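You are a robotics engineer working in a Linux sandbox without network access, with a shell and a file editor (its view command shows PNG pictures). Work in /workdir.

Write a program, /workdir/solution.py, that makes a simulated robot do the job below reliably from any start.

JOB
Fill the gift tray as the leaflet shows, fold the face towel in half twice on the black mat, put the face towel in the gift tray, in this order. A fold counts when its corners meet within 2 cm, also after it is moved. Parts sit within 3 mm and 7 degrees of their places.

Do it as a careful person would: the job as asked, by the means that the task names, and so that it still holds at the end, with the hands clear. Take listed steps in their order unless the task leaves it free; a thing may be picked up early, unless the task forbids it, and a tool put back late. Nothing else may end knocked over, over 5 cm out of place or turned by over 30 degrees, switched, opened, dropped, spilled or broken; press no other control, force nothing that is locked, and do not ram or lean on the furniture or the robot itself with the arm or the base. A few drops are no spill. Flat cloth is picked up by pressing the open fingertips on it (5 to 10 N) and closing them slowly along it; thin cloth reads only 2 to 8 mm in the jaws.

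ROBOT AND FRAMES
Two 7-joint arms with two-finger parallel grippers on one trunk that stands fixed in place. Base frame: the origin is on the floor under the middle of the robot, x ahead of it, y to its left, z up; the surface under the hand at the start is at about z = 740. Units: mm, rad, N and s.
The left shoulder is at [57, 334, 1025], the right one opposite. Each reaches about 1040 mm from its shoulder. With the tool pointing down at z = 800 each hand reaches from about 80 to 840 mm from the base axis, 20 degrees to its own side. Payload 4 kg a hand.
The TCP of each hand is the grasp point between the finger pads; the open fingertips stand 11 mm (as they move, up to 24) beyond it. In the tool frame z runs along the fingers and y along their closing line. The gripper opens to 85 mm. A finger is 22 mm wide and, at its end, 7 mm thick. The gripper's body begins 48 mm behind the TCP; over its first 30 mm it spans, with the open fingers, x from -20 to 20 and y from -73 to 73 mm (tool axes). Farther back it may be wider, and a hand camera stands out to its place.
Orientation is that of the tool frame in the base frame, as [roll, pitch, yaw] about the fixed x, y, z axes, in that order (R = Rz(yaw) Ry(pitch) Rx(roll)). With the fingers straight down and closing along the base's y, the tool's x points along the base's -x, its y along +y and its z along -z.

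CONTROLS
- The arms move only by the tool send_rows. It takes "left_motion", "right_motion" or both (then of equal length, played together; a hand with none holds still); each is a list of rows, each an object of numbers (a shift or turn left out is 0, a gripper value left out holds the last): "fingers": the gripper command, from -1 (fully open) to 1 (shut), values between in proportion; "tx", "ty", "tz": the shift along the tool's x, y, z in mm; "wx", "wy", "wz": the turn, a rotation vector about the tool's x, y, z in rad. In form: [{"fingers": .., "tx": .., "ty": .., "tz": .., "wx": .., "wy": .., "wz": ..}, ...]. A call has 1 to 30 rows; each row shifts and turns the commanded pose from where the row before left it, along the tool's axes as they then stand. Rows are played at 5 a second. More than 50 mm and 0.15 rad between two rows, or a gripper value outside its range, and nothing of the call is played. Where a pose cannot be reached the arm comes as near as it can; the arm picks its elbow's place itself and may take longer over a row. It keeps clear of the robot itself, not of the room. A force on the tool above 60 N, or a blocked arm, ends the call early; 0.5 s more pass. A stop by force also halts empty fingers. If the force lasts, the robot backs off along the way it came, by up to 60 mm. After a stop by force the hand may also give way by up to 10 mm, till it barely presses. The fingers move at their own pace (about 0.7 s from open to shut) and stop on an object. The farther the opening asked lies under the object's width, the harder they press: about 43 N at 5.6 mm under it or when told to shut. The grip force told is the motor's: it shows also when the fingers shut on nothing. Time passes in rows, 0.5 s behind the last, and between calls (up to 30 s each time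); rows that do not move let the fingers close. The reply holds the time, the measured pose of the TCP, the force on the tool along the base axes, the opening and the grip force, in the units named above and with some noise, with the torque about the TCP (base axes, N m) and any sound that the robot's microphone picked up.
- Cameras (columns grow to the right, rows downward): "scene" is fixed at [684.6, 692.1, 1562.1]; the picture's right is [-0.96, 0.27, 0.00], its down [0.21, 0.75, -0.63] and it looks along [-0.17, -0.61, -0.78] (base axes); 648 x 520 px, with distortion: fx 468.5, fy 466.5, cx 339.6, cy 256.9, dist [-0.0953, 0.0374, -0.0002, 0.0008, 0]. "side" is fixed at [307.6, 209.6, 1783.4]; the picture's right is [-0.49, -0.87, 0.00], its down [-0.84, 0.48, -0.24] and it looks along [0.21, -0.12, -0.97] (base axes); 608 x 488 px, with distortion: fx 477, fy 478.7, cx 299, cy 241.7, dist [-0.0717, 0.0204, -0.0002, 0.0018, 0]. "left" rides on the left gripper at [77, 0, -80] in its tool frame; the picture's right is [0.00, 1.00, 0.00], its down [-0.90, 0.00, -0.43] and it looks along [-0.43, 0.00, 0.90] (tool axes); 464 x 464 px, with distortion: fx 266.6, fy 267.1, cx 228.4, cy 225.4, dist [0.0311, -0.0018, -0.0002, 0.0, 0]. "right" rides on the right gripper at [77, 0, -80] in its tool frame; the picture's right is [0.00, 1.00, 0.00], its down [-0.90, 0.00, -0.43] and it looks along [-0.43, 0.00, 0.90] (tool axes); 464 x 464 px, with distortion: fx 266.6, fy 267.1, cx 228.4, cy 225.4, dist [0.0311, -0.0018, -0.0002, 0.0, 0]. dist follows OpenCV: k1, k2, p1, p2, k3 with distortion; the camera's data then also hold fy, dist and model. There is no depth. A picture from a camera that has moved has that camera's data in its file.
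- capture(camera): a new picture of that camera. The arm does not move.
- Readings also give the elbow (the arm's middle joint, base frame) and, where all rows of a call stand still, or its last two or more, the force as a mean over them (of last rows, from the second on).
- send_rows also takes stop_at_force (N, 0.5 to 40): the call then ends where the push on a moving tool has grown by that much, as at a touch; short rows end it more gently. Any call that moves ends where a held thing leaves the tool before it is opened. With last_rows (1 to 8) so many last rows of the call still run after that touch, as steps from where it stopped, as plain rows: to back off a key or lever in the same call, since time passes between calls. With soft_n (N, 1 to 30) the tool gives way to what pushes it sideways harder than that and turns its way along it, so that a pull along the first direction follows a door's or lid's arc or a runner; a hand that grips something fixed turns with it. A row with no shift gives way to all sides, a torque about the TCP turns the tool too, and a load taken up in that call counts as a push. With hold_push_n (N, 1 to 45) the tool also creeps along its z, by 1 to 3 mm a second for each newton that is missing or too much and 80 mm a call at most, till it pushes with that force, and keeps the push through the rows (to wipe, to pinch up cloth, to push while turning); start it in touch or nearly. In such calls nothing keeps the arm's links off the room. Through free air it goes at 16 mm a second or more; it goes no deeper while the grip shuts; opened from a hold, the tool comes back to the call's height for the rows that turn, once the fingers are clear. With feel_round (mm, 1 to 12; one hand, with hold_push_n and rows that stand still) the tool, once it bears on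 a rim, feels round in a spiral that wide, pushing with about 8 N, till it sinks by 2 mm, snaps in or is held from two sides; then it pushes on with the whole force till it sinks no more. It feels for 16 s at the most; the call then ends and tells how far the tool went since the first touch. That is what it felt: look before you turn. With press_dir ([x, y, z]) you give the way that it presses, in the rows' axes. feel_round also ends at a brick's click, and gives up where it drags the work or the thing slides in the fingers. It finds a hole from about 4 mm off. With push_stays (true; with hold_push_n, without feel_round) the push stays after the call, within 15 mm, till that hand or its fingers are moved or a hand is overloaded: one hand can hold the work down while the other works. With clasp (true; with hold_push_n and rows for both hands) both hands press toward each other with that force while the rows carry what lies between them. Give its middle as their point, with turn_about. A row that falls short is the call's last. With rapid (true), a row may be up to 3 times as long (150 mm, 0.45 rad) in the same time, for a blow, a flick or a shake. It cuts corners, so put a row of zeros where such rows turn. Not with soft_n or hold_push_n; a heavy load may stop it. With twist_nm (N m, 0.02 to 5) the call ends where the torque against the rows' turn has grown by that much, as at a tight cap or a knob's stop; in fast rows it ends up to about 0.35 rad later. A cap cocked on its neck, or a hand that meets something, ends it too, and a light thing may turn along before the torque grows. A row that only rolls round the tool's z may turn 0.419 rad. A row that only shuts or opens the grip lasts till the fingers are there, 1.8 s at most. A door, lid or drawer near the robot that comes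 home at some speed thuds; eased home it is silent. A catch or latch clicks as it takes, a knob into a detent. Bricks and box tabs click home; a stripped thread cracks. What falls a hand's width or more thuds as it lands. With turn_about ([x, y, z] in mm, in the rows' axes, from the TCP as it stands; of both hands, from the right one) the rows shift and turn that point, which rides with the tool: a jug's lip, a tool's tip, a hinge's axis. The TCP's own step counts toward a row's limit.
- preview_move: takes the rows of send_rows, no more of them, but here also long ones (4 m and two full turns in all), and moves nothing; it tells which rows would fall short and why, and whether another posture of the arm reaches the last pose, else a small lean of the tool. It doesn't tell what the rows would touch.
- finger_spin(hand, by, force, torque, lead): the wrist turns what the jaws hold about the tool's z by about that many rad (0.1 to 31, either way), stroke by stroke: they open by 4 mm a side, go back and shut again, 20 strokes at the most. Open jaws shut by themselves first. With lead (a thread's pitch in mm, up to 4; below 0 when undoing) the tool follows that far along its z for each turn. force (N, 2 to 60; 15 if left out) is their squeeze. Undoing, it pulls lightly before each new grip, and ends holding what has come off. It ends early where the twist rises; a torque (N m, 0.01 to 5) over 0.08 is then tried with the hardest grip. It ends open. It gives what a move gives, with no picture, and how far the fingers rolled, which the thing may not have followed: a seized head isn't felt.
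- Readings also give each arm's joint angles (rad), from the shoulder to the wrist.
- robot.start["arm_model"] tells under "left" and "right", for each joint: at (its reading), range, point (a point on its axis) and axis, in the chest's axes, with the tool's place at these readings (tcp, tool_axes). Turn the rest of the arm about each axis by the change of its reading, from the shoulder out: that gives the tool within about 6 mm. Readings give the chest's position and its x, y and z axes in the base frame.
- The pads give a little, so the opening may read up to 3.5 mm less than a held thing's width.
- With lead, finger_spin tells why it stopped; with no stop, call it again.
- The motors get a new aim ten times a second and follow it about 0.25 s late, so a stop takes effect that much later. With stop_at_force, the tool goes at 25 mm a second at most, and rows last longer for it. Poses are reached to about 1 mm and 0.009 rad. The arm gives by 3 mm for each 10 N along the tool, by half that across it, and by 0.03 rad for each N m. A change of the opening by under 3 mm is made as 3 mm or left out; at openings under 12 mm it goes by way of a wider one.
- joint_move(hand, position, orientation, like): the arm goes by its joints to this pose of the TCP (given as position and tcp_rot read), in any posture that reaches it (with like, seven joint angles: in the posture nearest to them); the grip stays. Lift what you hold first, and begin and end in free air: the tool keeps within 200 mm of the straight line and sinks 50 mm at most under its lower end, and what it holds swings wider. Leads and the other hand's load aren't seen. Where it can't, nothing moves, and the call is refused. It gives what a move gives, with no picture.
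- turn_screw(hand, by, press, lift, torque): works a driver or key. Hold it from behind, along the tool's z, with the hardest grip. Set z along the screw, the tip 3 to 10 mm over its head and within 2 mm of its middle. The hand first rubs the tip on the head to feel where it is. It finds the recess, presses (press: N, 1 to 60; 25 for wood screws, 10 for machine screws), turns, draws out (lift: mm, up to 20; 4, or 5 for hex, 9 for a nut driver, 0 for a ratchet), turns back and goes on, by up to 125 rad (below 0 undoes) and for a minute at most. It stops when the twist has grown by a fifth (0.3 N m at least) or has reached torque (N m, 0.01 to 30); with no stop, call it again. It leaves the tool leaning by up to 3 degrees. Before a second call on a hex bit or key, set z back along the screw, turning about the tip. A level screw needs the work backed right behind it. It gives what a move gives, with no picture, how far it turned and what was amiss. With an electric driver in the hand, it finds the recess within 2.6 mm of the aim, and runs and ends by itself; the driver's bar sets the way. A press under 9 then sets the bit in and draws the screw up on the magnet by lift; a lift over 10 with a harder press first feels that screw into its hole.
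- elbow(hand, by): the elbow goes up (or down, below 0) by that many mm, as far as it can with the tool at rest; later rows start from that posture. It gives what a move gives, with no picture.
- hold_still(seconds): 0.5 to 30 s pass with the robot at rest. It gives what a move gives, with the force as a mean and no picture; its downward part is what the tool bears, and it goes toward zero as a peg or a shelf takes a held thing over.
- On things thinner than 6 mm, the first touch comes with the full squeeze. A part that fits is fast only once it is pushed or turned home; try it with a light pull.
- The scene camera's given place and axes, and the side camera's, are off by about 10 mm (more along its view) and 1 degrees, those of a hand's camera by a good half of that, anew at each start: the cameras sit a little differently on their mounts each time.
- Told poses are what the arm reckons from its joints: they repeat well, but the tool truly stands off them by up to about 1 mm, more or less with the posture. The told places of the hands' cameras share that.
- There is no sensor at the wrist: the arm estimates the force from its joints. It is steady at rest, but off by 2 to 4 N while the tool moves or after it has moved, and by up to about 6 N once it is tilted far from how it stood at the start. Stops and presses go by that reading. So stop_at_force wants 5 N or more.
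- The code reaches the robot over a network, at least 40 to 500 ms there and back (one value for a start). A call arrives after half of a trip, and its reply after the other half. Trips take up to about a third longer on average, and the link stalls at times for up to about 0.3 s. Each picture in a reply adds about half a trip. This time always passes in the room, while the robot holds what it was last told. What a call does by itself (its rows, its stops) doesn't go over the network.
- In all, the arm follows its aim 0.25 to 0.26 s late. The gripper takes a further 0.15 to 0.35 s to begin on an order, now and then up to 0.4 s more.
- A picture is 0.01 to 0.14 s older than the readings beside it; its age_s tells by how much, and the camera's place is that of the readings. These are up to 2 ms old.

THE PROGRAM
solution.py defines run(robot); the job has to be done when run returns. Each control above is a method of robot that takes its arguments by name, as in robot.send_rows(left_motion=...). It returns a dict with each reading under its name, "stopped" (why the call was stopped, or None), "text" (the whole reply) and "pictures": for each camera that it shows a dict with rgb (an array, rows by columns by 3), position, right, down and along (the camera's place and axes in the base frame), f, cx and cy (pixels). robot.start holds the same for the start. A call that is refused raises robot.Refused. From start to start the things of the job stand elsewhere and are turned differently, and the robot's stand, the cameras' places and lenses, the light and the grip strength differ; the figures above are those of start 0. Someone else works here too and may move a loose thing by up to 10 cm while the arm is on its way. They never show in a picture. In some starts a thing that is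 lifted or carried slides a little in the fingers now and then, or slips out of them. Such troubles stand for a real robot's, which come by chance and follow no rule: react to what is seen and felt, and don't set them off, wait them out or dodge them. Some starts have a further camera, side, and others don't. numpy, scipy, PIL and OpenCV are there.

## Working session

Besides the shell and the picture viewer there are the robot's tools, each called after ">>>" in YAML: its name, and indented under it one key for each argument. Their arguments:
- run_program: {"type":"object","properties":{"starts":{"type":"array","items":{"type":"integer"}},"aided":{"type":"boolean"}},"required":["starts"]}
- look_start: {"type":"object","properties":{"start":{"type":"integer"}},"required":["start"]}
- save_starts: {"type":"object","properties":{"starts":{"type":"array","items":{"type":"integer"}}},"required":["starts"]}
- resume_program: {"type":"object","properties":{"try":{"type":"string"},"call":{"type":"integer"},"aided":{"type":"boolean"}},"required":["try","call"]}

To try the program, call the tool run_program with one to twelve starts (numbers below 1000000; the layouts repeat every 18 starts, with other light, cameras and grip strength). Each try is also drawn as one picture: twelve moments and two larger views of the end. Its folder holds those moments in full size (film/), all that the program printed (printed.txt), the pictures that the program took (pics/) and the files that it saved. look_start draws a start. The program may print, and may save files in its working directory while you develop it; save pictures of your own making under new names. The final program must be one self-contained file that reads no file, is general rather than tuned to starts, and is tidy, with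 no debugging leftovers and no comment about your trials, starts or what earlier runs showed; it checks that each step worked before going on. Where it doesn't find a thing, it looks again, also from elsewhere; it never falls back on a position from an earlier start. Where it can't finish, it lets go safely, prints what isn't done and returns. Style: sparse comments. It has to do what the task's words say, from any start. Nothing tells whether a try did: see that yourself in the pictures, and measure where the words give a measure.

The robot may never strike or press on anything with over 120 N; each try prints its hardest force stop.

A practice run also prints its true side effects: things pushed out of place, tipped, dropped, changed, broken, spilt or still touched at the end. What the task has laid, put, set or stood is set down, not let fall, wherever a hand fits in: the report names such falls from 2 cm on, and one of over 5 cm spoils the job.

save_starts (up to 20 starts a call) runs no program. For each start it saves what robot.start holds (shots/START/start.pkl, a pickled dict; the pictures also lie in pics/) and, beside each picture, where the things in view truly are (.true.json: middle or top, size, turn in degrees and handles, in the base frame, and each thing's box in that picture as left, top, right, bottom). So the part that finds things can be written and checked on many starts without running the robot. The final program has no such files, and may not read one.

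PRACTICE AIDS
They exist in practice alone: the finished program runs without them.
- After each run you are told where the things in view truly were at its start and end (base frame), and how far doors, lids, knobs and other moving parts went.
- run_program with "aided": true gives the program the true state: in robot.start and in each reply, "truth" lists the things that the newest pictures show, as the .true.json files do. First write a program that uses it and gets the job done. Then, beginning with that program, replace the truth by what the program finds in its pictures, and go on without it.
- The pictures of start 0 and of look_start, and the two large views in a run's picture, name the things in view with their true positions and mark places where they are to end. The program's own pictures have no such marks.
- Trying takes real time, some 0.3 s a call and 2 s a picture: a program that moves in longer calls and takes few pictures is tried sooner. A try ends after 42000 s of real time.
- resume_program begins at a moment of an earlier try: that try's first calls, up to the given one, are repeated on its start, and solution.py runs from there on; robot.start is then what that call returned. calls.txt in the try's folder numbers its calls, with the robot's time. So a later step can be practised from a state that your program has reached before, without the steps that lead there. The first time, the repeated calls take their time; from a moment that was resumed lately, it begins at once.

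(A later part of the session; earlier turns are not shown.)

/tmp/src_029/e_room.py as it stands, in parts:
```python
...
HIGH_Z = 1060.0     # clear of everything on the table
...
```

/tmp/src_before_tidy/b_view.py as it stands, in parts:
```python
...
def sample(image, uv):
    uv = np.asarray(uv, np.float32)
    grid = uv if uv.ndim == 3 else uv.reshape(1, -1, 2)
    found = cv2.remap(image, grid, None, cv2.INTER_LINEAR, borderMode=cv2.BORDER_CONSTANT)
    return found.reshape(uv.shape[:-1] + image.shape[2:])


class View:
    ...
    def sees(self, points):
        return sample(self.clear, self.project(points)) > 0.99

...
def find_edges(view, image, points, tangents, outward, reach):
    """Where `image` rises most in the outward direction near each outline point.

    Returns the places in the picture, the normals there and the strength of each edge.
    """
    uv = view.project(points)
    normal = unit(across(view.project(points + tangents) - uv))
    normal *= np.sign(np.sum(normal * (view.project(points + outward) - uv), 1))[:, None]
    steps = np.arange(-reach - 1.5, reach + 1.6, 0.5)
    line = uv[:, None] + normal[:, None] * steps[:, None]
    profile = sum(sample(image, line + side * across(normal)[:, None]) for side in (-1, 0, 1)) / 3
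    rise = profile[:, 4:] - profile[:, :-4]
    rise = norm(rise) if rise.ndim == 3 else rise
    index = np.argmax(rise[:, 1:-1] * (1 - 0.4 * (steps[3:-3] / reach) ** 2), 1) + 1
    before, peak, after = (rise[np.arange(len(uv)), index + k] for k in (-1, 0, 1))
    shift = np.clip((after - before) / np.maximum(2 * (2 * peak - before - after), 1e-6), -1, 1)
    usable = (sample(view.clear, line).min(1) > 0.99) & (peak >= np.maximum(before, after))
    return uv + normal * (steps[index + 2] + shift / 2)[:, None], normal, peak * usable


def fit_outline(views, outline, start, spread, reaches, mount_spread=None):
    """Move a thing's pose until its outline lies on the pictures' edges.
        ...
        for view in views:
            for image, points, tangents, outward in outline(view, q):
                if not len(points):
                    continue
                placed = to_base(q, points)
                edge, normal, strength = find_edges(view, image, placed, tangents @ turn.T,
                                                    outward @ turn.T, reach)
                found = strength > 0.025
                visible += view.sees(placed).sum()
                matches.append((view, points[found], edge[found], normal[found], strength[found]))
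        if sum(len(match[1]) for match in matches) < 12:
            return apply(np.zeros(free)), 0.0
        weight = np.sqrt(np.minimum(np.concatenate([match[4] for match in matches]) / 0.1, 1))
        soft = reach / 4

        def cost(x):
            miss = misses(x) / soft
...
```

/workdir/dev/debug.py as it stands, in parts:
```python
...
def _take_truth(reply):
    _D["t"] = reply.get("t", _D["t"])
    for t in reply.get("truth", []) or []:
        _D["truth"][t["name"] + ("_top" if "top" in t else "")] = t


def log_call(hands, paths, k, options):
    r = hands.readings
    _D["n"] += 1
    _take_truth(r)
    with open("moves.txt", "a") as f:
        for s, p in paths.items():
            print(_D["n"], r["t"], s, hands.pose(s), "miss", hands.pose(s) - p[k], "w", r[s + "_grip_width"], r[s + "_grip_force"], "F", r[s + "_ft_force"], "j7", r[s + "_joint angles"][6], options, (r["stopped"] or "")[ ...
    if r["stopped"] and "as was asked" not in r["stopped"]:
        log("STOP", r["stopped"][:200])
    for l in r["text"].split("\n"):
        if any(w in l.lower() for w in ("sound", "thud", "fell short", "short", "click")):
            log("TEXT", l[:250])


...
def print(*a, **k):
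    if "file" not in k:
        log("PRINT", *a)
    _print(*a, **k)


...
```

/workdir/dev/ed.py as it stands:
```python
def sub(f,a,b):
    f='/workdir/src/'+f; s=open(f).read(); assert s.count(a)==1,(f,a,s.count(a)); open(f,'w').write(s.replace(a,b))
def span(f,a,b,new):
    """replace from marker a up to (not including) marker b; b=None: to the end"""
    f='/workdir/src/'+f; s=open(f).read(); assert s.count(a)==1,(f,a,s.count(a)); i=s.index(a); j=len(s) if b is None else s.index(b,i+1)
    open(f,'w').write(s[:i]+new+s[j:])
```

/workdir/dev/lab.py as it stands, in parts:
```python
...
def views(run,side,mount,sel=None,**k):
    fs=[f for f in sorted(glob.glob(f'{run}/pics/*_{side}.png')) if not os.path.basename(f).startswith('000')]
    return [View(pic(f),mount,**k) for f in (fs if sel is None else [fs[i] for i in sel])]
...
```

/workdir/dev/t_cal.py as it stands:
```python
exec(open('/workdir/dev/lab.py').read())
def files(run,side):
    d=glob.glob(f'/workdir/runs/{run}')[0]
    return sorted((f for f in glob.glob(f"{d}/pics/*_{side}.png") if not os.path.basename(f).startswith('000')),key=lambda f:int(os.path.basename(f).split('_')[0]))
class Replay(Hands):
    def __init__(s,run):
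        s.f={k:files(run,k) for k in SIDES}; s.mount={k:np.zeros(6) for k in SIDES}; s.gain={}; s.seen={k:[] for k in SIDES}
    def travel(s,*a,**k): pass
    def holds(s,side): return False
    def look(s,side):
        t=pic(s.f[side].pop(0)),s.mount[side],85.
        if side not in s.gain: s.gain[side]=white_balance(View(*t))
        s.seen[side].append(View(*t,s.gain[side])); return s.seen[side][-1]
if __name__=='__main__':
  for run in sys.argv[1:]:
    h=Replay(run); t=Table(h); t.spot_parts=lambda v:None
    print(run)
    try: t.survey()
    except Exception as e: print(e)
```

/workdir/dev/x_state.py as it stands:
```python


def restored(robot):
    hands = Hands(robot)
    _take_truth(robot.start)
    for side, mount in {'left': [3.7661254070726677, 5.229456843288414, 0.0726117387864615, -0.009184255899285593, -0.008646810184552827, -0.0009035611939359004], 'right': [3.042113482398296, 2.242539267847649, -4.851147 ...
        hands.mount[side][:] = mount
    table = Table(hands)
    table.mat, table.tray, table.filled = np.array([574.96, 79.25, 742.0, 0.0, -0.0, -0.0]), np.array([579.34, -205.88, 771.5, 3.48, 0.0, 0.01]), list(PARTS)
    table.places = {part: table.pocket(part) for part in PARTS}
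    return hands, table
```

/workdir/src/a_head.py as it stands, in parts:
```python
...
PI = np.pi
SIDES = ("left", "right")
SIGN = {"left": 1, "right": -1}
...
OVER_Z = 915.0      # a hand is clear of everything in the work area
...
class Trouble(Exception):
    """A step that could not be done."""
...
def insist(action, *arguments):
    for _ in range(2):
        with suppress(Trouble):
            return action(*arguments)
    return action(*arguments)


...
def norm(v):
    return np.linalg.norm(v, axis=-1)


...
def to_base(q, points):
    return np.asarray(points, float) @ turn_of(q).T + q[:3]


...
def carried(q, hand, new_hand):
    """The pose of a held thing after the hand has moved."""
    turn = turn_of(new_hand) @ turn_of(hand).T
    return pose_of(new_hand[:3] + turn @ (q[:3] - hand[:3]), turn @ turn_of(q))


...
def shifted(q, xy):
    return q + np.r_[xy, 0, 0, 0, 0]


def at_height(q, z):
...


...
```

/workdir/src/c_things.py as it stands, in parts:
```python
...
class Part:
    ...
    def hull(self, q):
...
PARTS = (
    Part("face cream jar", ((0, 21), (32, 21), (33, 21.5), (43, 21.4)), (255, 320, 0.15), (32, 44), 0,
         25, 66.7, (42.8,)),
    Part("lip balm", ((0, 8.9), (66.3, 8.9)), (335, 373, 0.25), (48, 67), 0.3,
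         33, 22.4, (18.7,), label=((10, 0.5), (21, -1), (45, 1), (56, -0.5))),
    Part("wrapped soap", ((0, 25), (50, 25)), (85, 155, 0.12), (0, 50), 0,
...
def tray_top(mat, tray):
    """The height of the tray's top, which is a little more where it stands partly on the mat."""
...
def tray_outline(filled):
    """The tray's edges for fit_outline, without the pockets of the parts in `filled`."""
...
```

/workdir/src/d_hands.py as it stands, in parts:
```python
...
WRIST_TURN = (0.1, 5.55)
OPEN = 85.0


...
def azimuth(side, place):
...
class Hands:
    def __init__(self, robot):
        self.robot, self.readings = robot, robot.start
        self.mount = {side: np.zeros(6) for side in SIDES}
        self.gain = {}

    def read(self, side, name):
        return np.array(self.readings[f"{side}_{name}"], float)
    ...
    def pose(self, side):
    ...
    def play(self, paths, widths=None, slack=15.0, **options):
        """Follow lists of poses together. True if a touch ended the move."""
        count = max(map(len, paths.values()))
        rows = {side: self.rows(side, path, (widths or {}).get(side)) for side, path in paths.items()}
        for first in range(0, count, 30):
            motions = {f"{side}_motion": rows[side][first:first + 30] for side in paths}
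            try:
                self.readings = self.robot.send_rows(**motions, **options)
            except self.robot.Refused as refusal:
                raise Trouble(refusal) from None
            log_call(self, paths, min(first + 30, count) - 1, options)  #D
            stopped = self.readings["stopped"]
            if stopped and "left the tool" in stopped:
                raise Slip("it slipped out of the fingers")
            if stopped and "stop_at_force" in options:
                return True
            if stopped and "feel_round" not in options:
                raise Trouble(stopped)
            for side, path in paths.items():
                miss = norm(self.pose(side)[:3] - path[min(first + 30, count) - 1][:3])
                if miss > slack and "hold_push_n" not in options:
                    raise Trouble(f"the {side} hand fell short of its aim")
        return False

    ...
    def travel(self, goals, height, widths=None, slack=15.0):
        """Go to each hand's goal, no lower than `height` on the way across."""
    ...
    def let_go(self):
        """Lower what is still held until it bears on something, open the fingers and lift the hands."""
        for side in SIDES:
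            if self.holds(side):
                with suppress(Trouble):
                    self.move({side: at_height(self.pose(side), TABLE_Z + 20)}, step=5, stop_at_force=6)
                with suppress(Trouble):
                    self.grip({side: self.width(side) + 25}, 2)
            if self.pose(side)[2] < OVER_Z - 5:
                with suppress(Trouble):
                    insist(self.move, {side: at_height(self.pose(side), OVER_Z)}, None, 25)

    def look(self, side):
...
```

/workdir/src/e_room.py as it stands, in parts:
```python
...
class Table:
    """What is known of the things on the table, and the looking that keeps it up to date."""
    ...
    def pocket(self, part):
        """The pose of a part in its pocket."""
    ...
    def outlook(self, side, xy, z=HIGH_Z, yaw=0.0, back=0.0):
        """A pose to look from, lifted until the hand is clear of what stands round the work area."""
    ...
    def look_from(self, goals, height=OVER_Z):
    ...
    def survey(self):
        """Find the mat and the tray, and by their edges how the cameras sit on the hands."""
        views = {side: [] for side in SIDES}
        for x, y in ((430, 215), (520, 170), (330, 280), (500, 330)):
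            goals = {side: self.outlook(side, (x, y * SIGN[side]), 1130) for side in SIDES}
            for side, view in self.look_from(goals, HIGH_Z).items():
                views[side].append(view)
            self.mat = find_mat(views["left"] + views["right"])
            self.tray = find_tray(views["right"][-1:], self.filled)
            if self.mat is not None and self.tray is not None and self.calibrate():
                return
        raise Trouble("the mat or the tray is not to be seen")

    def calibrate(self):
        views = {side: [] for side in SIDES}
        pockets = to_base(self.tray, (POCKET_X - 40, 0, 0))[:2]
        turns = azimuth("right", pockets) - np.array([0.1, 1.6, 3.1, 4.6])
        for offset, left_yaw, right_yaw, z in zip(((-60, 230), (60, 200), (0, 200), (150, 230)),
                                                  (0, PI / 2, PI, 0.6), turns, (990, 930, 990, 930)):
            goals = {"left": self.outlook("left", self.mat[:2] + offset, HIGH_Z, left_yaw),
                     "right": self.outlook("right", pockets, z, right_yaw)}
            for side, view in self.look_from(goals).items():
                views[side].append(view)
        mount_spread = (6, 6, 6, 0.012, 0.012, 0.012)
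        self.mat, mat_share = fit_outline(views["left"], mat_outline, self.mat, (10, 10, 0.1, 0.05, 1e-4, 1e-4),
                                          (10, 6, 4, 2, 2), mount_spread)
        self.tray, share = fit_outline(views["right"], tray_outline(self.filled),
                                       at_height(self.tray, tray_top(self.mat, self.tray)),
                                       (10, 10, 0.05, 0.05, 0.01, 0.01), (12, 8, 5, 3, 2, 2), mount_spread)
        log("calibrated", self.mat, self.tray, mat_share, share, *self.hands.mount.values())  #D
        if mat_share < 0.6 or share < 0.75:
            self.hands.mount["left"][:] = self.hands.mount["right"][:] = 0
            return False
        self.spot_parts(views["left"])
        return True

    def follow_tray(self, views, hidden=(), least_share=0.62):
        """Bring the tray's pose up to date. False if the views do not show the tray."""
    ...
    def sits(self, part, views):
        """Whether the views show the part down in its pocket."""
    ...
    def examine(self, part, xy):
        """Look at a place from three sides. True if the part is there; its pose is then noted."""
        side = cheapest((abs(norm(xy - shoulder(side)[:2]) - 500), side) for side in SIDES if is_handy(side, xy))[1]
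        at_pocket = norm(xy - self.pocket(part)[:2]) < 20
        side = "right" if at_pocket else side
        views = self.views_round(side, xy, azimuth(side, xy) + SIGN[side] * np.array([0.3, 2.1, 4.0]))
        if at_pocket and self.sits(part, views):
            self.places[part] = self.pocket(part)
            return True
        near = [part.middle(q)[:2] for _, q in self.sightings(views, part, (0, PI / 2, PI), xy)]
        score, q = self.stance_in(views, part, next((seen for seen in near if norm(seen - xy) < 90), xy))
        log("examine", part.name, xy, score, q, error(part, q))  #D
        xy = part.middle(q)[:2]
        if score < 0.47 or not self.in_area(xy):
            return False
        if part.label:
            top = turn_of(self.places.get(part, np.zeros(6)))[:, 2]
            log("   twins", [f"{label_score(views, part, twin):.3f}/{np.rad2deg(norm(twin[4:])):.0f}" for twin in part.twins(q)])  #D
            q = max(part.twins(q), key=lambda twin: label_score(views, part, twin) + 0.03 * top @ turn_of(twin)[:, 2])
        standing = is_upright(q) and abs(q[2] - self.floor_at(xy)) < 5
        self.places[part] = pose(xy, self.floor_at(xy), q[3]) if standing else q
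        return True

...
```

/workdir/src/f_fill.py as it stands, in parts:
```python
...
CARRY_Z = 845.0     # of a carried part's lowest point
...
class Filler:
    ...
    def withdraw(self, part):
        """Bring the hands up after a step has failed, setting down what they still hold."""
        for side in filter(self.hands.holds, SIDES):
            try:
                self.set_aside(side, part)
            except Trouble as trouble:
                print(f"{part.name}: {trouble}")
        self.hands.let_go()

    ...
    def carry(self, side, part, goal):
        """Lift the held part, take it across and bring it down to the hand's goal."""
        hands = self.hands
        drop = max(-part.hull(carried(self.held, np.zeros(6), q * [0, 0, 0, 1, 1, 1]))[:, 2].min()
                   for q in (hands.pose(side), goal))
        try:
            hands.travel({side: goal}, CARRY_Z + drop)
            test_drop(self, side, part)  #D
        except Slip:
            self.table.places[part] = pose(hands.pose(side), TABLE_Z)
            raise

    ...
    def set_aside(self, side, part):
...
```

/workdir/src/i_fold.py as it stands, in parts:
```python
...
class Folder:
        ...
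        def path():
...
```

View /workdir/view/a.png

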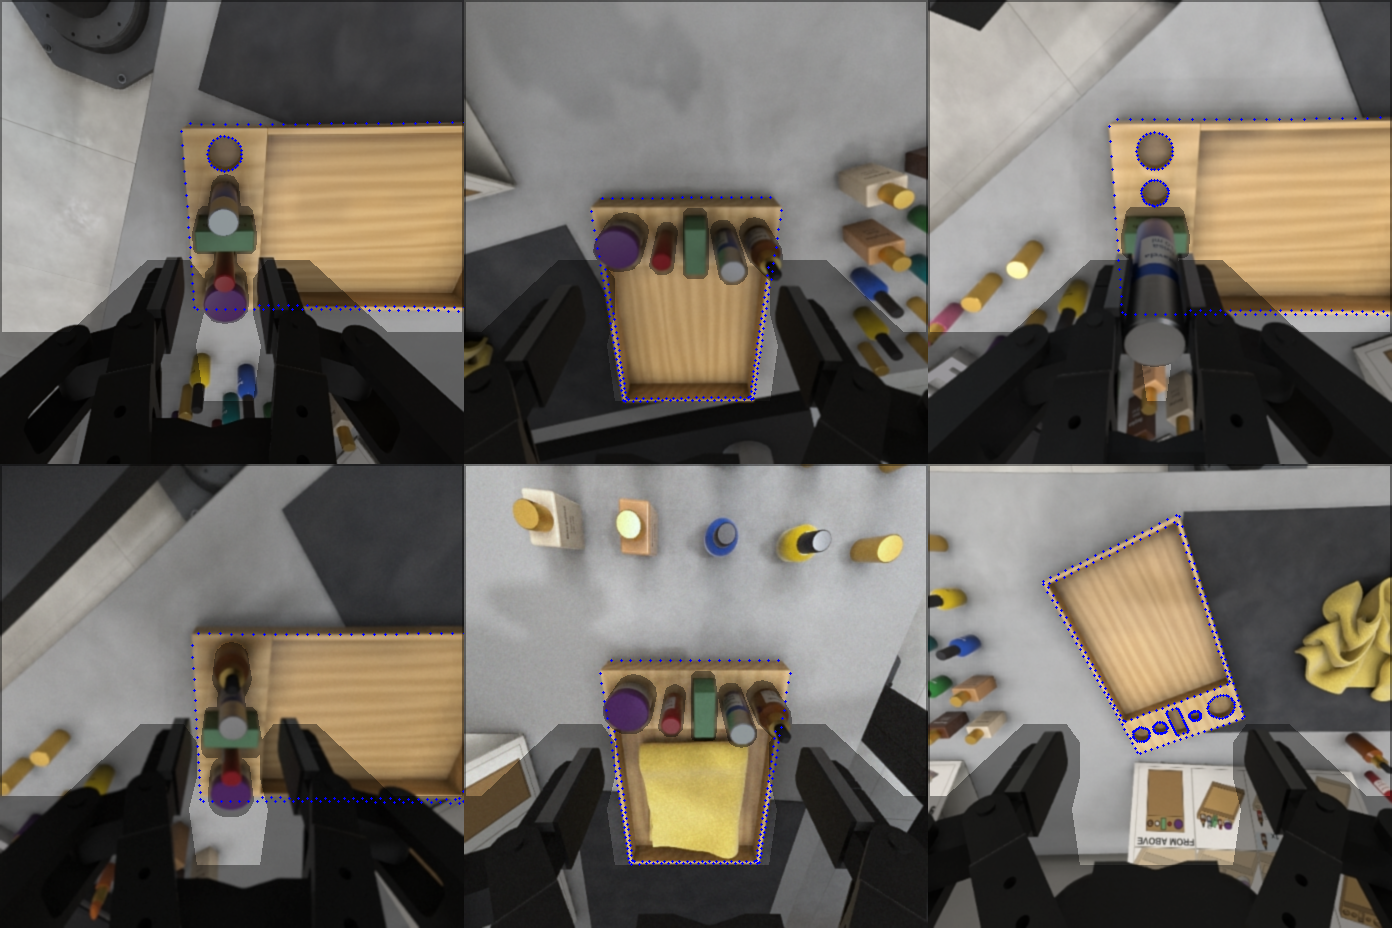

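```bash
cd /workdir && cat > /tmp/e4.py <<'EOF'
exec(open('/workdir/dev/ed.py').read())
sub('b_view.py','''    usable = (sample(view.clear, line).min(1) > 0.99) & (peak >= np.maximum(before, after))
    return uv + normal * (steps[index + 2] + shift / 2)[:, None], normal, peak * usable''',
'''    strength = np.where(sample(view.clear, line).min(1) > 0.99, peak * (peak >= np.maximum(before, after)), np.nan)
    return uv + normal * (steps[index + 2] + shift / 2)[:, None], normal, strength''')
sub('b_view.py','the normals there and the strength of each edge.','the normals there and the strength of each edge, NaN if it is hidden.')
sub('b_view.py','visible += view.sees(placed).sum()','visible += np.isfinite(strength).sum()')
span('e_room.py','        mount_spread = (6, 6, 6,','        log("calibrated"','''        mount_spread = (6, 6, 9, 0.012, 0.012, 0.012)
        self.mat, mat_share = fit_outline(views["left"], mat_outline, self.mat, (10, 10, 0.1, 0.05, 1e-4, 1e-4),
                                          (18, 10, 6, 4, 2, 2), mount_spread)
        self.tray[2:] = tray_top(self.mat, self.tray), self.tray[3], 0, 0
        for outline, reaches in ((tray_contour, (28, 16, 8, 4)), (tray_outline(self.filled), (4, 3, 2, 2))):
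            self.tray, share = fit_outline(views["right"], outline, self.tray, (10, 10, 0.05, 0.05, 0.007, 0.007),
                                           reaches, mount_spread)
''')
EOF
python /tmp/e4.py; cat > dev/t_cal2.py <<'EOF'
__name__='x'
exec(open('/workdir/dev/t_cal.py').read())
rng=np.random.default_rng(int(sys.argv[1])); K=float(sys.argv[2]); _pic=pic; last=[]
def log(*a): last.append(a)
def pic(f):
    p=_pic(f); m=PERT['left' if 'left' in f else 'right']
    A=np.array([p['right'],p['down'],p['along']]); p['position']=p['position']+m[:3]@A
    p['right'],p['down'],p['along']=Rotation.from_rotvec(m[3:]).as_matrix()@A
    return p
for d in sorted(sum((glob.glob(f'/workdir/runs/{r}_*') for r in sys.argv[3:]),[])):
    run=os.path.basename(d); res=[]
    for k in range(3):
        # k>0: the true mount is replaced by a random one, K times the usual spread
        PERT={s:np.zeros(6) if k==0 else M0[s]+K*rng.normal(size=6)*[4,4,7.5,.007,.007,.007] for s in SIDES}
        h=Replay(run); t=Table(h); t.spot_parts=lambda v:None; last.clear()
        for s in SIDES: h.f[s]=h.f[s][:5]
        try: t.survey()
        except Exception as e: res.append(f'FAIL {[round(x,2) for x in last[0][3:5]] if last else (t.mat is None,t.tray is None)}'); continue
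        if k==0: M0={s:h.mount[s].copy() for s in SIDES}; T0=t.tray; A0=t.mat; res.append(f'{t.tray[:2].round(1)} {last[0][3]:.2f} {last[0][4]:.2f}')
        else: res.append(f'{norm(t.tray[:2]-T0[:2]):.1f}/{norm(t.mat[:2]-A0[:2]):.1f} {last[0][3]:.2f} {last[0][4]:.2f}')
    print(run,' | '.join(res),flush=True)
EOF
python dev/t_tr2.py 5 > /tmp/o1 & python dev/t_cal2.py 0 1.8 039 038; wait; cat /tmp/o1
```

```text
038_start54 [ 573.3 -136.7] 0.87 0.91 | 0.3/0.0 0.87 0.91 | 0.6/0.0 0.87 0.90
038_start55 [ 626.  -391.4] 0.91 0.86 | 0.4/0.0 0.91 0.85 | 0.0/0.1 0.90 0.85
038_start56 [ 440.9 -274.1] 0.92 0.85 | 0.5/0.3 0.90 0.85 | 0.6/0.1 0.92 0.86
038_start57 [ 521.9 -100.3] 0.90 0.90 | 0.9/0.2 0.89 0.89 | 0.6/0.1 0.91 0.89
038_start58 [ 593.4 -260.6] 0.93 0.90 | 1.0/0.0 0.92 0.90 | 0.7/0.0 0.92 0.89
038_start59 [ 578.6 -204.7] 0.90 0.85 | 1.5/0.2 0.88 0.86 | 1.0/0.2 0.91 0.85
038_start60 [ 541.8 -226.2] 0.91 0.79 | 1.0/0.1 0.89 0.79 | 1.0/0.0 0.91 0.79
038_start61 [ 548. -275.] 0.89 0.85 | 1.1/0.0 0.90 0.85 | 0.4/0.0 0.89 0.85
038_start62 [ 439.1 -331.9] 0.91 0.88 | 1.4/0.2 0.90 0.88 | 0.5/0.1 0.91 0.89
038_start63 [ 442.8 -301.8] 0.93 0.84 | 0.8/0.1 0.91 0.85 | 0.4/0.0 0.91 0.85
038_start64 [ 528.6 -235.8] 0.93 0.86 | 0.7/0.1 0.93 0.87 | 0.3/0.0 0.93 0.87
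038_start65 [ 585.7 -237.6] 0.91 0.87 | 0.3/0.0 0.92 0.87 | 0.6/0.1 0.91 0.87
039_start100 [ 527.1 -236. ] 0.96 0.87 | 1.4/0.0 0.96 0.86 | 0.3/0.2 0.96 0.84
039_start101 [ 584.6 -236.8] 0.91 0.90 | 0.5/0.0 0.90 0.89 | 0.6/0.1 0.89 0.89
039_start102 [ 400.8 -269.1] 0.80 0.90 | 0.1/0.1 0.81 0.90 | 0.3/0.0 0.81 0.90
039_start103 [ 567.4 -149.9] 0.91 0.91 | 0.5/0.0 0.94 0.90 | 0.4/0.1 0.94 0.91
039_start104 [ 453.9 -187.4] 0.93 0.88 | 0.1/0.0 0.95 0.89 | 1.7/0.1 0.94 0.89
039_start105 [ 463.6 -340.9] 0.89 0.89 | 0.3/0.2 0.87 0.89 | 1.3/0.1 0.90 0.88
039_start106 [ 569.6 -227.9] 0.94 0.87 | 1.5/0.0 0.94 0.88 | 0.4/0.0 0.92 0.87
039_start107 [ 540.9 -208.5] 0.88 0.87 | 0.7/0.0 0.88 0.87 | 2.0/0.0 0.89 0.87
039_start108 [ 573.8 -137.2] 0.93 0.86 | 0.3/0.0 0.94 0.86 | 0.1/0.0 0.93 0.86
039_start109 [ 628.  -393.7] 0.87 0.86 | 1.2/0.0 0.88 0.87 | 0.2/0.1 0.82 0.86
039_start110 [ 440.3 -271.7] 0.88 0.87 | 2.3/0.1 0.87 0.87 | 1.8/0.0 0.86 0.86
039_start111 [ 523.2 -100.1] 0.95 0.87 | 0.5/0.0 0.95 0.87 | 0.7/0.1 0.95 0.87
('hang', 0) 17 rej 0 bad 0 err [1.08 1.72] share [0.74 0.75 0.81]
('hang', 5) 17 rej 0 bad 0 err [1.07 1.83] share [0.67 0.71 0.82]
('hang', 9) 17 rej 0 bad 0 err [1.07 1.81] share [0.67 0.73 0.81]
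('held', 0) 34 rej 0 bad 0 err [0.84 1.46] share [0.72 0.74 0.84]
('held', 5) 34 rej 1 bad 0 err [0.86 1.48] share [0.57 0.69 0.83]
('held', 9) 34 rej 1 bad 0 err [0.82 1.36] share [0.35 0.71 0.82]
('plain', 0) 150 rej 1 bad 4 err [1.04 2.04] share [0.6  0.72 0.84]
('plain', 5) 150 rej 1 bad 5 err [1.06 2.11] share [0.48 0.7  0.84]
('plain', 9) 150 rej 1 bad 5 err [1.07 2.1 ] share [0.51 0.71 0.83]
('towel', 0) 39 rej 0 bad 1 err [1.09 2.04] share [0.72 0.75 0.84]
('towel', 5) 39 rej 0 bad 1 err [1.08 2.07] share [0.71 0.73 0.84]
('towel', 9) 39 rej 0 bad 3 err [1.15 2.38] share [0.67 0.73 0.82]
```

```bash
cd /workdir && sed 's/^        if k==0: M0=/        print(t.tray.tolist(), (h.mount["right"]+PERT["right"])*[1,1,1,1e3,1e3,1e3])\n&/' dev/t_cal2.py > /tmp/t4.py; python /tmp/t4.py 1 1.8 039 | sed 's/\(\.[0-9][0-9][0-9][0-9]\)[0-9]*/\1/g' | tail -24
```

```text
[569.6414, -227.9378, 771.5006, 0.5095, -0.0031, 0.0104] [  7.47   1.62  -2.99  -3.4  -10.22   1.8 ]
[570.1041, -229.1654, 771.5010, 0.5276, -0.0033, 0.0104] [  5.77   1.42  -3.26  -2.97 -17.92  18.28]
[569.6000, -227.7939, 771.5006, 0.5075, -0.0030, 0.0106] [ 7.48  1.69 -3.07 -3.33 -9.4   0.03]
039_start106 [ 569.6 -227.9] 0.94 0.87 | 1.3/0.1 0.94 0.88 | 0.1/0.0 0.94 0.88
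[540.9322, -208.4519, 771.5005, 2.0069, 0.0011, 0.0040] [ 2.08  0.02  0.78 -2.51  0.19  4.88]
[541.8688, -207.9895, 771.5009, 2.0206, 0.0010, 0.0040] [ 1.48  0.35  0.78 -2.31 -4.64 17.65]
[542.0168, -207.9100, 771.5011, 2.0229, 0.0012, 0.0040] [ 0.88  0.1   0.81 -2.55 -6.22 19.49]
039_start107 [ 540.9 -208.5] 0.88 0.87 | 1.0/0.0 0.88 0.87 | 1.2/0.1 0.89 0.87
[573.8318, -137.2185, 771.5011, 4.7769, 0.0001, 0.0116] [ 3.67  2.54 14.67 -3.31  0.65 -1.28]
[573.4863, -137.1989, 771.4999, 4.7811, 0.0001, 0.0119] [ 3.64  3.01 14.79 -3.18 -1.28  2.42]
[574.9746, -137.2778, 771.5008, 4.7630, 0.0004, 0.0115] [  4.69   2.68  14.65  -3.3    6.52 -13.79]
039_start108 [ 573.8 -137.2] 0.93 0.86 | 0.3/0.1 0.93 0.86 | 1.1/0.0 0.95 0.86
[628.0419, -393.6562, 770.0000, 6.2467, 0.0015, 0.0008] [ 3.44 -0.79  1.35  4.4   0.93  2.64]
[628.0417, -394.6685, 770.0002, 6.2595, 0.0014, 0.0007] [ 2.3  -0.84  1.35  4.47 -4.59 14.3 ]
[628.0507, -392.8848, 770.0006, 6.2368, 0.0015, 0.0010] [ 4.01 -1.02  1.34  4.48  5.16 -6.22]
039_start109 [ 628.  -393.7] 0.87 0.86 | 1.0/0.0 0.87 0.86 | 0.8/0.1 0.88 0.86
[440.2947, -271.7250, 771.4998, 0.3725, -0.0033, 0.0139] [ -0.3    3.54 -11.28  -1.08   6.05 -16.64]
[439.9919, -270.9728, 771.5004, 0.3623, -0.0029, 0.0136] [  0.39   3.43 -11.33  -1.34  10.28 -25.75]
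[439.7572, -270.3587, 771.5004, 0.3542, -0.0027, 0.0136] [  1.02   3.67 -11.28  -1.07  14.02 -32.94]
039_start110 [ 440.3 -271.7] 0.88 0.87 | 0.8/0.0 0.86 0.86 | 1.5/0.0 0.87 0.87
[523.1644, -100.1307, 771.5001, 4.6383, 0.0003, 0.0159] [ -0.84   2.74   3.21  -4.3   -7.42 -13.61]
[524.2319, -100.2364, 771.5011, 4.6252, 0.0008, 0.0157] [ -0.47   1.46   3.17  -4.    -1.26 -25.5 ]
[524.4848, -100.2617, 771.5005, 4.6222, 0.0007, 0.0157] [  0.25   2.66   3.21  -4.14  -0.31 -28.21]
039_start111 [ 523.2 -100.1] 0.95 0.87 | 1.1/0.0 0.95 0.89 | 1.3/0.1 0.95 0.88
```

```bash
cd /workdir && cat > /tmp/e5.py <<'EOF'
exec(open('/workdir/dev/ed.py').read())
sub('e_room.py','''            if self.mat is not None and self.tray is not None and self.calibrate():
                return
''','''            if self.mat is not None and self.tray is not None and self.calibrate(views["right"][-1]):
                return
''')
span('e_room.py','    def calibrate(self):','            for side, view in self.look_from(goals).items():','''    def calibrate(self, overview):
        views = {"left": [], "right": [overview]}
        for offset, left_yaw, along, roll, z in (((-60, 230), 0, 20, 0.1, 990), ((60, 200), PI / 2, 80, 1.6, 930),
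                                                 ((0, 200), PI, 20, 3.1, 990), ((150, 230), 0.6, 80, 4.6, 930)):
            xy = to_base(self.tray, (along, 0, 0))[:2]
            goals = {"left": self.outlook("left", self.mat[:2] + offset, HIGH_Z, left_yaw),
                     "right": self.outlook("right", xy, z, azimuth("right", xy) - roll)}
''')
EOF
python /tmp/e5.py;  python /tmp/t4.py 1 1.8 039 | sed 's/\(\.[0-9][0-9][0-9][0-9]\)[0-9]*/\1/g' | tail -16
```

```text
[573.0580, -137.2161, 771.5011, 4.7862, -2.8744e-05, 0.0128] [ 3.02  2.2  14.63 -2.27 -3.45  7.23]
[573.0485, -137.2107, 771.4999, 4.7865, -0.0001, 0.0127] [ 3.31  2.7  14.76 -2.22 -3.69  7.38]
[573.0613, -137.2099, 771.5008, 4.7863, 2.9424e-06, 0.0127] [ 3.    2.25 14.57 -2.24 -3.52  7.17]
039_start108 [ 573.1 -137.2] 0.93 0.85 | 0.0/0.1 0.93 0.85 | 0.0/0.0 0.95 0.86
[628.0785, -392.4738, 770.0001, 6.2314, 0.0018, 0.0013] [  4.5   -0.42   1.34   3.25   7.16 -11.39]
[628.0767, -392.4779, 770.0003, 6.2315, 0.0021, 0.0014] [  4.43  -0.34   1.35   3.15   7.12 -11.34]
[628.0749, -392.4802, 770.0006, 6.2315, 0.0020, 0.0015] [  4.4   -0.54   1.3    3.2    7.12 -11.36]
039_start109 [ 628.1 -392.5] 0.87 0.86 | 0.0/0.0 0.87 0.84 | 0.0/0.1 0.88 0.85
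[440.6189, -272.6967, 771.4999, 0.3859, -0.0030, 0.0128] [ -1.44   2.94 -11.09   0.98  -0.11  -3.87]
[440.6124, -272.6875, 771.5006, 0.3857, -0.0033, 0.0128] [ -1.46   2.84 -11.05   1.03   0.01  -4.26]
[440.6245, -272.7143, 771.5006, 0.3862, -0.0032, 0.0126] [ -1.64   2.93 -11.14   0.87  -0.05  -3.7 ]
039_start110 [ 440.6 -272.7] 0.88 0.84 | 0.0/0.0 0.87 0.83 | 0.0/0.0 0.87 0.83
[521.6298, -100.0096, 771.5001, 4.6568, 0.0006, 0.0159] [ -2.08   2.8    3.22  -4.54 -14.92   3.21]
[521.6149, -100.0040, 771.5011, 4.6570, 0.0007, 0.0159] [ -2.87   1.6    3.22  -4.51 -14.95   3.05]
[521.6355, -100.0082, 771.5005, 4.6567, 0.0008, 0.0160] [ -2.25   2.76   3.27  -4.59 -14.89   3.11]
039_start111 [ 521.6 -100. ] 0.95 0.87 | 0.0/0.0 0.95 0.86 | 0.0/0.1 0.95 0.87
```

```bash
cd /workdir && cat > dev/state2.py <<'EOF'
# state2.py RUN NFILLED: writes dev/x_state.py (state from a run's own first pictures) with a run() that goes on from there
__name__='x'
exec(open('/workdir/dev/t_cal.py').read())
h=Replay(sys.argv[1]); t=Table(h); t.spot_parts=lambda v:None; t.survey()
open('/workdir/dev/x_state.py','w').write(f'''

def _survey(table):
    _take_truth(table.hands.robot.start)
    for side, mount in { {s:h.mount[s].tolist() for s in SIDES} }.items():
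        table.hands.mount[side][:] = mount
    table.hands.gain = { {s:h.gain[s].tolist() for s in SIDES} }
    table.mat, table.tray, table.filled = np.array({t.mat.tolist()}), np.array({t.tray.tolist()}), list(PARTS[:{sys.argv[2]}])
    table.places = {{part: table.pocket(part) for part in table.filled}}


Table.survey = _survey
''')
EOF
python dev/state2.py 039_start103 4; sed -n 175,222p runs/039_start103/calls.txt | sed 's/ s send_rows/m/; s/ s capture/c/; s/ s preview_move/p/' | tr '\n' ';'; ls runs/039_start103/pics | grep png | tail -60 | tr '\n' ' ' | sed 's/.png//g; s/_left/L/g; s/_right/R/g'
```

```text
   0.0 calibrated [575.54 130.49 741.99   0.    -0.    -0.  ] [ 567.26 -150.03  771.5     5.43   -0.      0.01] 0.91 0.87 [ 3.59 -0.66 -9.69 -0.01 -0.01 -0.01] [-0.68 -6.96  3.46  0.01  0.01  0.  ]
175 338.6m;176 338.8c;177 339.2p;178 340.9m;179 344.4m;180 346.3m;181 350.0m;182 352.4m;183 353.9m;184 356.0m;185 359.2m;186 363.1m;187 363.3c;188 366.4m;189 366.6c;190 368.5m;191 371.3m;192 372.4m;193 373.5m;194 374.6m;195 375.8m;196 380.3m;197 380.5c;198 382.1m;199 383.2m;200 386.4m;201 388.3m;202 390.1m;203 390.3c;204 395.2m;205 395.4c;206 395.6c;207 398.4m;208 401.5m;209 401.7c;210 405.6m;211 405.8c;212 406.2p;213 408.1m;214 411.8m;215 413.7m;216 415.4m;217 416.5m;218 421.7m;219 421.9c;220 422.2c;221 428.8m;222 429.0c;014R 017L 018R 022L 023R 027L 030L 049R 051R 062L 063R 065R 068R 070R 073R 075R 085R 094R 097L 098R 101L 104L 118R 120R 129R 138R 141L 142R 145L 147L 156L 157R 160L 162L 164L 168L 170L 185R 187R 193R 200R 202L 203R 207L 209L 221R 224R 232R 239R 241L 242R 245L 247L 256L 257R 259L 262L 264L 268L 270L 
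```

View /workdir/runs/039_start103/film.png

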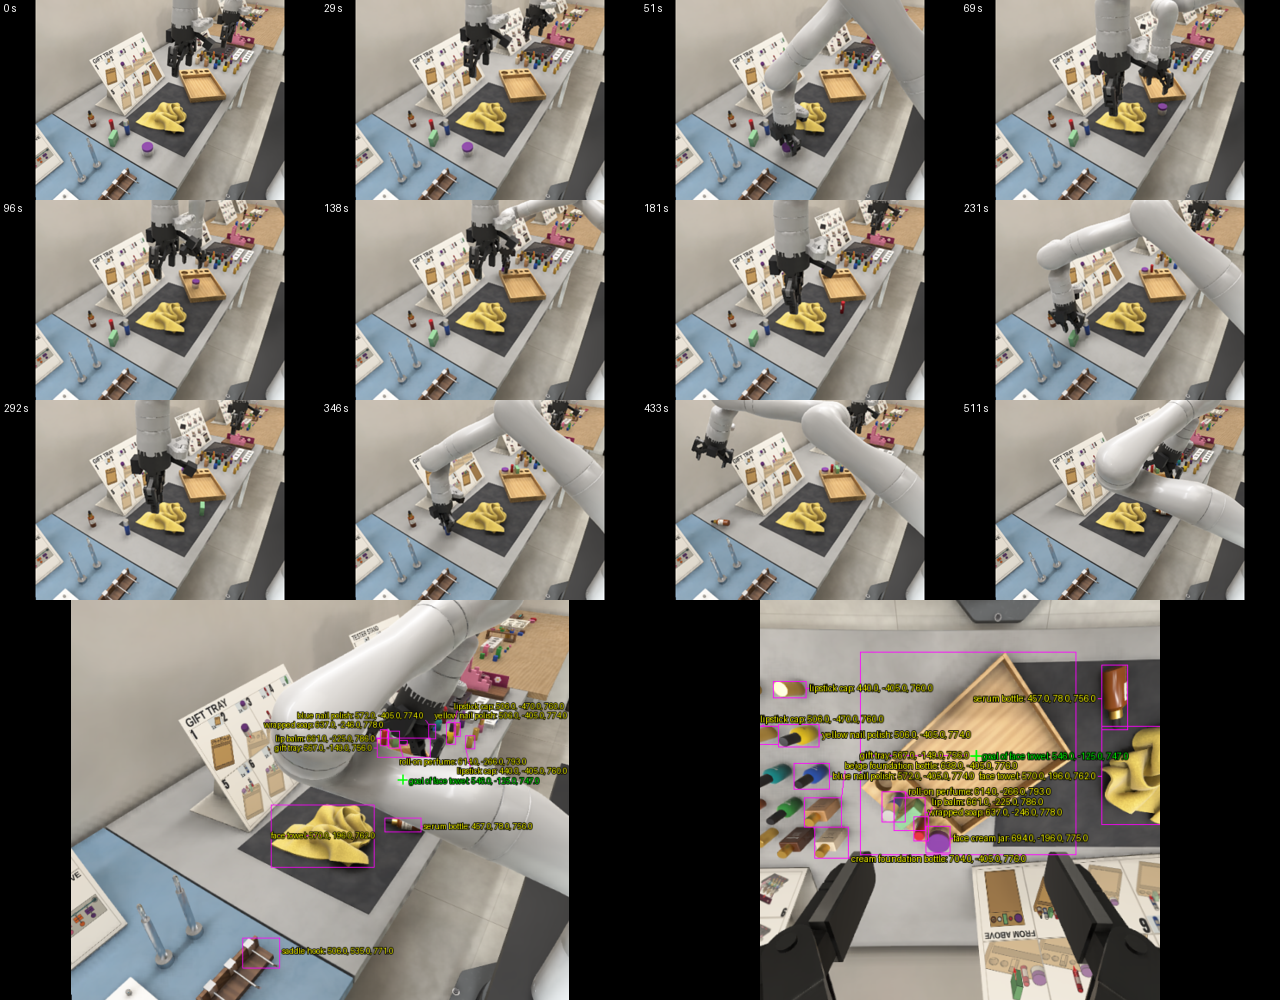

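```bash
cd /workdir && sed -n 222,250p runs/039_start103/calls.txt | sed 's/ s send_rows/m/; s/ s capture/c/; s/ s preview_move/p/' | tr '\n' ';'; cat > /tmp/e6.py <<'EOF'
exec(open('/workdir/dev/ed.py').read())
sub('d_hands.py','''        self.gain = {}
''','''        self.gain = {}
        self.cramped = set()    # the arms that could not follow a move
''')
sub('d_hands.py','''                    raise Trouble(f"the {side} hand fell short of its aim")''','''                    self.cramped.add(side)
                    raise Trouble(f"the {side} hand fell short of its aim")''')
sub('d_hands.py','''            if self.pose(side)[2] < OVER_Z - 5:
                with suppress(Trouble):
                    insist(self.move, {side: at_height(self.pose(side), OVER_Z)}, None, 25)
''','''            self.lift(side)

    def lift(self, side):
        """Take a hand up clear of the work, and a cramped arm back into its first posture."""
        if self.pose(side)[2] < OVER_Z - 5:
            with suppress(Trouble):
                insist(self.move, {side: at_height(self.pose(side), OVER_Z)}, None, 25)
        for x in (430, 520, 350):
            if side in self.cramped:
                with suppress(self.robot.Refused):
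                    self.readings = self.robot.joint_move(hand=side, position=[x, 330 * SIGN[side], HIGH_Z],
                                                          orientation=[PI, 0, PI],
                                                          like=self.robot.start[f"{side}_joint angles"])
                    log("JOINT MOVE", self.readings["text"])  #D
                    self.cramped.remove(side)
''')
sub('f_fill.py','''            try:
                self.set_aside(side, part)''','''            try:
                self.hands.lift(side)
                self.set_aside(side, part)''')
EOF
python /tmp/e6.py; sed -i 's/"j7", r\[s + "_joint angles"\]\[6\],/"j", r[s + "_joint angles"], "elbow", r[s + "_elbow"],/' dev/debug.py; cat > dev/x_nofold.py <<'EOF'

Folder.finish = lambda self: (_ for _ in ()).throw(Trouble("dev stop"))
EOF
dev/mk.sh dev/x_state.py dev/x_nofold.py; python - <<'EOF'
import pickle,glob
f=glob.glob('/workdir/shots/*/start.pkl')[0]; s=pickle.load(open(f,'rb')); m=s['arm_model']['left']
print(m if len(str(m))<1500 else str(m)[:1500])
EOF
```

```text
222 429.0c;223 433.4m;224 433.5c;225 437.5m;226 437.7c;227 458.2m;228 462.3m;229 462.5c;230 465.7m;231 465.9c;232 466.2p;233 468.6m;234 471.3m;235 472.3m;236 473.4m;237 474.5m;238 476.0m;239 480.8m;240 483.2m;241 484.9m;242 486.9m;243 492.1m;244 493.0m;245 493.9m;246 494.7m;247 495.6m;248 496.6m;249 497.5m;250 498.4m;{'at': [-0.62902, 0.50807, -1.1767, 1.57952, 0.4756, 1.37497, 2.54417], 'range': [[-3.05433, 3.05433], [-2.19911, 2.19911], [-3.05433, 3.05433], [0.03491, 2.53073], [-3.05433, 3.05433], [-2.04204, 2.04204], [-3.05433, 3.05433]], 'point': [[60.0, 330.0, -128.4], [56.8, 334.3, 0.0], [135.9, 399.7, 183.8], [215.9, 454.9, 370.5], [382.2, 334.9, 332.8], [468.0, 276.3, 312.2], [467.9, 276.2, 144.7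]], 'axis': [[0.0, 0.0, -1.0], [-0.5884, 0.8086, 0.0], [0.3934, 0.2863, 0.8737], [0.4264, 0.7851, -0.4493], [0.811, -0.5518, -0.1944], [0.5625, 0.8268, -0.0002], [0.0, -0.0002, -1.0]], 'slides': [False, False, False, False, False, False, False], 'tcp': [467.9, 276.1, 2.7], 'tool_axes': [[-1.0, 0.0, 0.0], [0.0, 1.0, -0.0002], [0.0, -0.0002, -1.0]]}
```

```bash
cd /workdir && cat > /tmp/e7.py <<'EOF'
exec(open('/workdir/dev/ed.py').read())
sub('d_hands.py','''orientation=[PI, 0, PI],
                                                          like=self.robot.start[f"{side}_joint angles"])''','''orientation=[PI, 0, PI], like=ELBOW_UP)''')
sub('d_hands.py','330 * SIGN[side], HIGH_Z]','280 * SIGN[side], HIGH_Z]')
sub('d_hands.py','back into its first posture','back into its usual posture')
sub('d_hands.py','''OPEN = 85.0
''','''ELBOW_UP = [0.0, 0.3, 0.0, 1.4, 0.0, 1.4, 2.7]
OPEN = 85.0
''')
sub('e_room.py','''        if at_pocket and self.sits(part, views):''','''        if at_pocket and self.follow_tray(views) and self.sits(part, views):''')
sub('f_fill.py','''            hands.travel({side: goal}, CARRY_Z + drop)
''','''            if (inwards := self.table.mat[0] - 80 - hands.pose(side)[0]) > 30:     # away from the table's edge first
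                hands.travel({side: shifted(at_height(hands.pose(side), height), (inwards, 0))}, height)
            hands.travel({side: goal}, height)
''')
sub('f_fill.py','''        drop = max(-part.hull(carried(self.held, np.zeros(6), q * [0, 0, 0, 1, 1, 1]))[:, 2].min()
                   for q in (hands.pose(side), goal))
''','''        height = CARRY_Z - min(part.hull(carried(self.held, np.zeros(6), q * [0, 0, 0, 1, 1, 1]))[:, 2].min()
                               for q in (hands.pose(side), goal))
''')
EOF
python /tmp/e7.py; cat >> dev/x_nofold.py <<'EOF'
_put_in = Filler.put_in
Filler.put_in = lambda self, part, unsure: _put_in(self, part, True)
EOF
dev/mk.sh dev/x_state.py dev/x_nofold.py
```

```text
(no output)
```

>>> resume_program:
  try: "039_start103"
  call: 218
  aided: true

```text
start 103: the program ran to its end; ended at 772 s after 139 calls; force stops 0; side effects: none; picture: runs/040_start103/film.png
truly, at the start (base frame, mm): gift tray middle [568.0, -149.0, 756.0], turned -139.0 degrees; face cream jar middle [534.0, 403.0, 762.0], turned -168.0 degrees; serum bottle middle [838.0, 413.0, 784.0], turned -102.0 degrees; wrapped soap middle [685.0, 433.0, 765.0], turned -159.0 degrees; lip balm middle [735.0, 391.0, 773.0], turned 120.0 degrees; roll-on perfume middle [671.0, 366.0, 780.0], turned 76.0 degrees; face towel middle [570.0, 196.0, 762.0], its own corners [[504.0, 183.0, 745.0], [570.0, 92.0, 749.0], [685.0, 296.0, 746.0], [464.0, 242.0, 755.0]], 33% lying open; black mat top [575.0, 130.0, 742.0], turned 90.0 degrees; gift tray top [546.0, -124.0, 747.0], turned 41.0 degrees; lipstick cap middle [440.0, -405.0, 760.0], turned 90.0 degrees; saddle hook middle [506.0, 535.0, 771.0], turned -90.0 degrees; yellow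 nail polish middle [506.0, -405.0, 774.0], turned -90.0 degrees; blue nail polish middle [572.0, -405.0, 774.0], turned -90.0 degrees; saddle hook middle [506.0, 580.0, 771.0], turned -90.0 degrees; rack post middle [655.0, 555.0, 818.0], turned 90.0 degrees; beige foundation bottle middle [638.0, -405.0, 776.0], turned -90.0 degrees
truly, at the end (base frame, mm): gift tray middle [567.0, -149.0, 756.0], turned -140.0 degrees; face cream jar middle [694.0, -196.0, 775.0], turned -66.0 degrees; serum bottle middle [586.0, -288.0, 796.0], turned 73.0 degrees; wrapped soap middle [637.0, -246.0, 778.0], turned 41.0 degrees; lip balm middle [661.0, -225.0, 786.0], turned 7.0 degrees; roll-on perfume middle [614.0, -266.0, 793.0], turned -26.0 degrees; face towel middle [570.0, 196.0, 762.0], its own corners [[495.0, 181.0, 745.0], [570.0, 92.0, 748.0], [685.0, 296.0, 746.0], [464.0, 242.0, 755.0]], 33% lying open; black mat top [575.0, 130.0, 742.0], turned 90.0 degrees; gift tray top [546.0, -125.0, 747.0], turned 40.0 degrees; cream foundation bottle middle [704.0, -405.0, 776.0], turned -90.0 degrees; beige foundation bottle middle [638.0, -405.0, 776.0], turned -90.0 degrees; blue nail polish middle [572.0, -405.0, 774.0], turned -90.0 degrees; brown foundation bottle middle [704.0, -470.0, 776.0], turned -90.0 degrees; green nail polish middle [638.0, -470.0, 774.0], turned -90.0 degrees; yellow nail polish middle [506.0, -405.0, 774.0], turned -90.0 degrees; teal nail polish middle [572.0, -470.0, 774.0], turned -90.0 degrees
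serum bottle: the left hand fell short of its aim
serum bottle: it slipped out of the fingers
Stopped: dev stop. Not done: fold the face towel twice and put it in the gift tray; see that the gifts still sit in their pockets.
```

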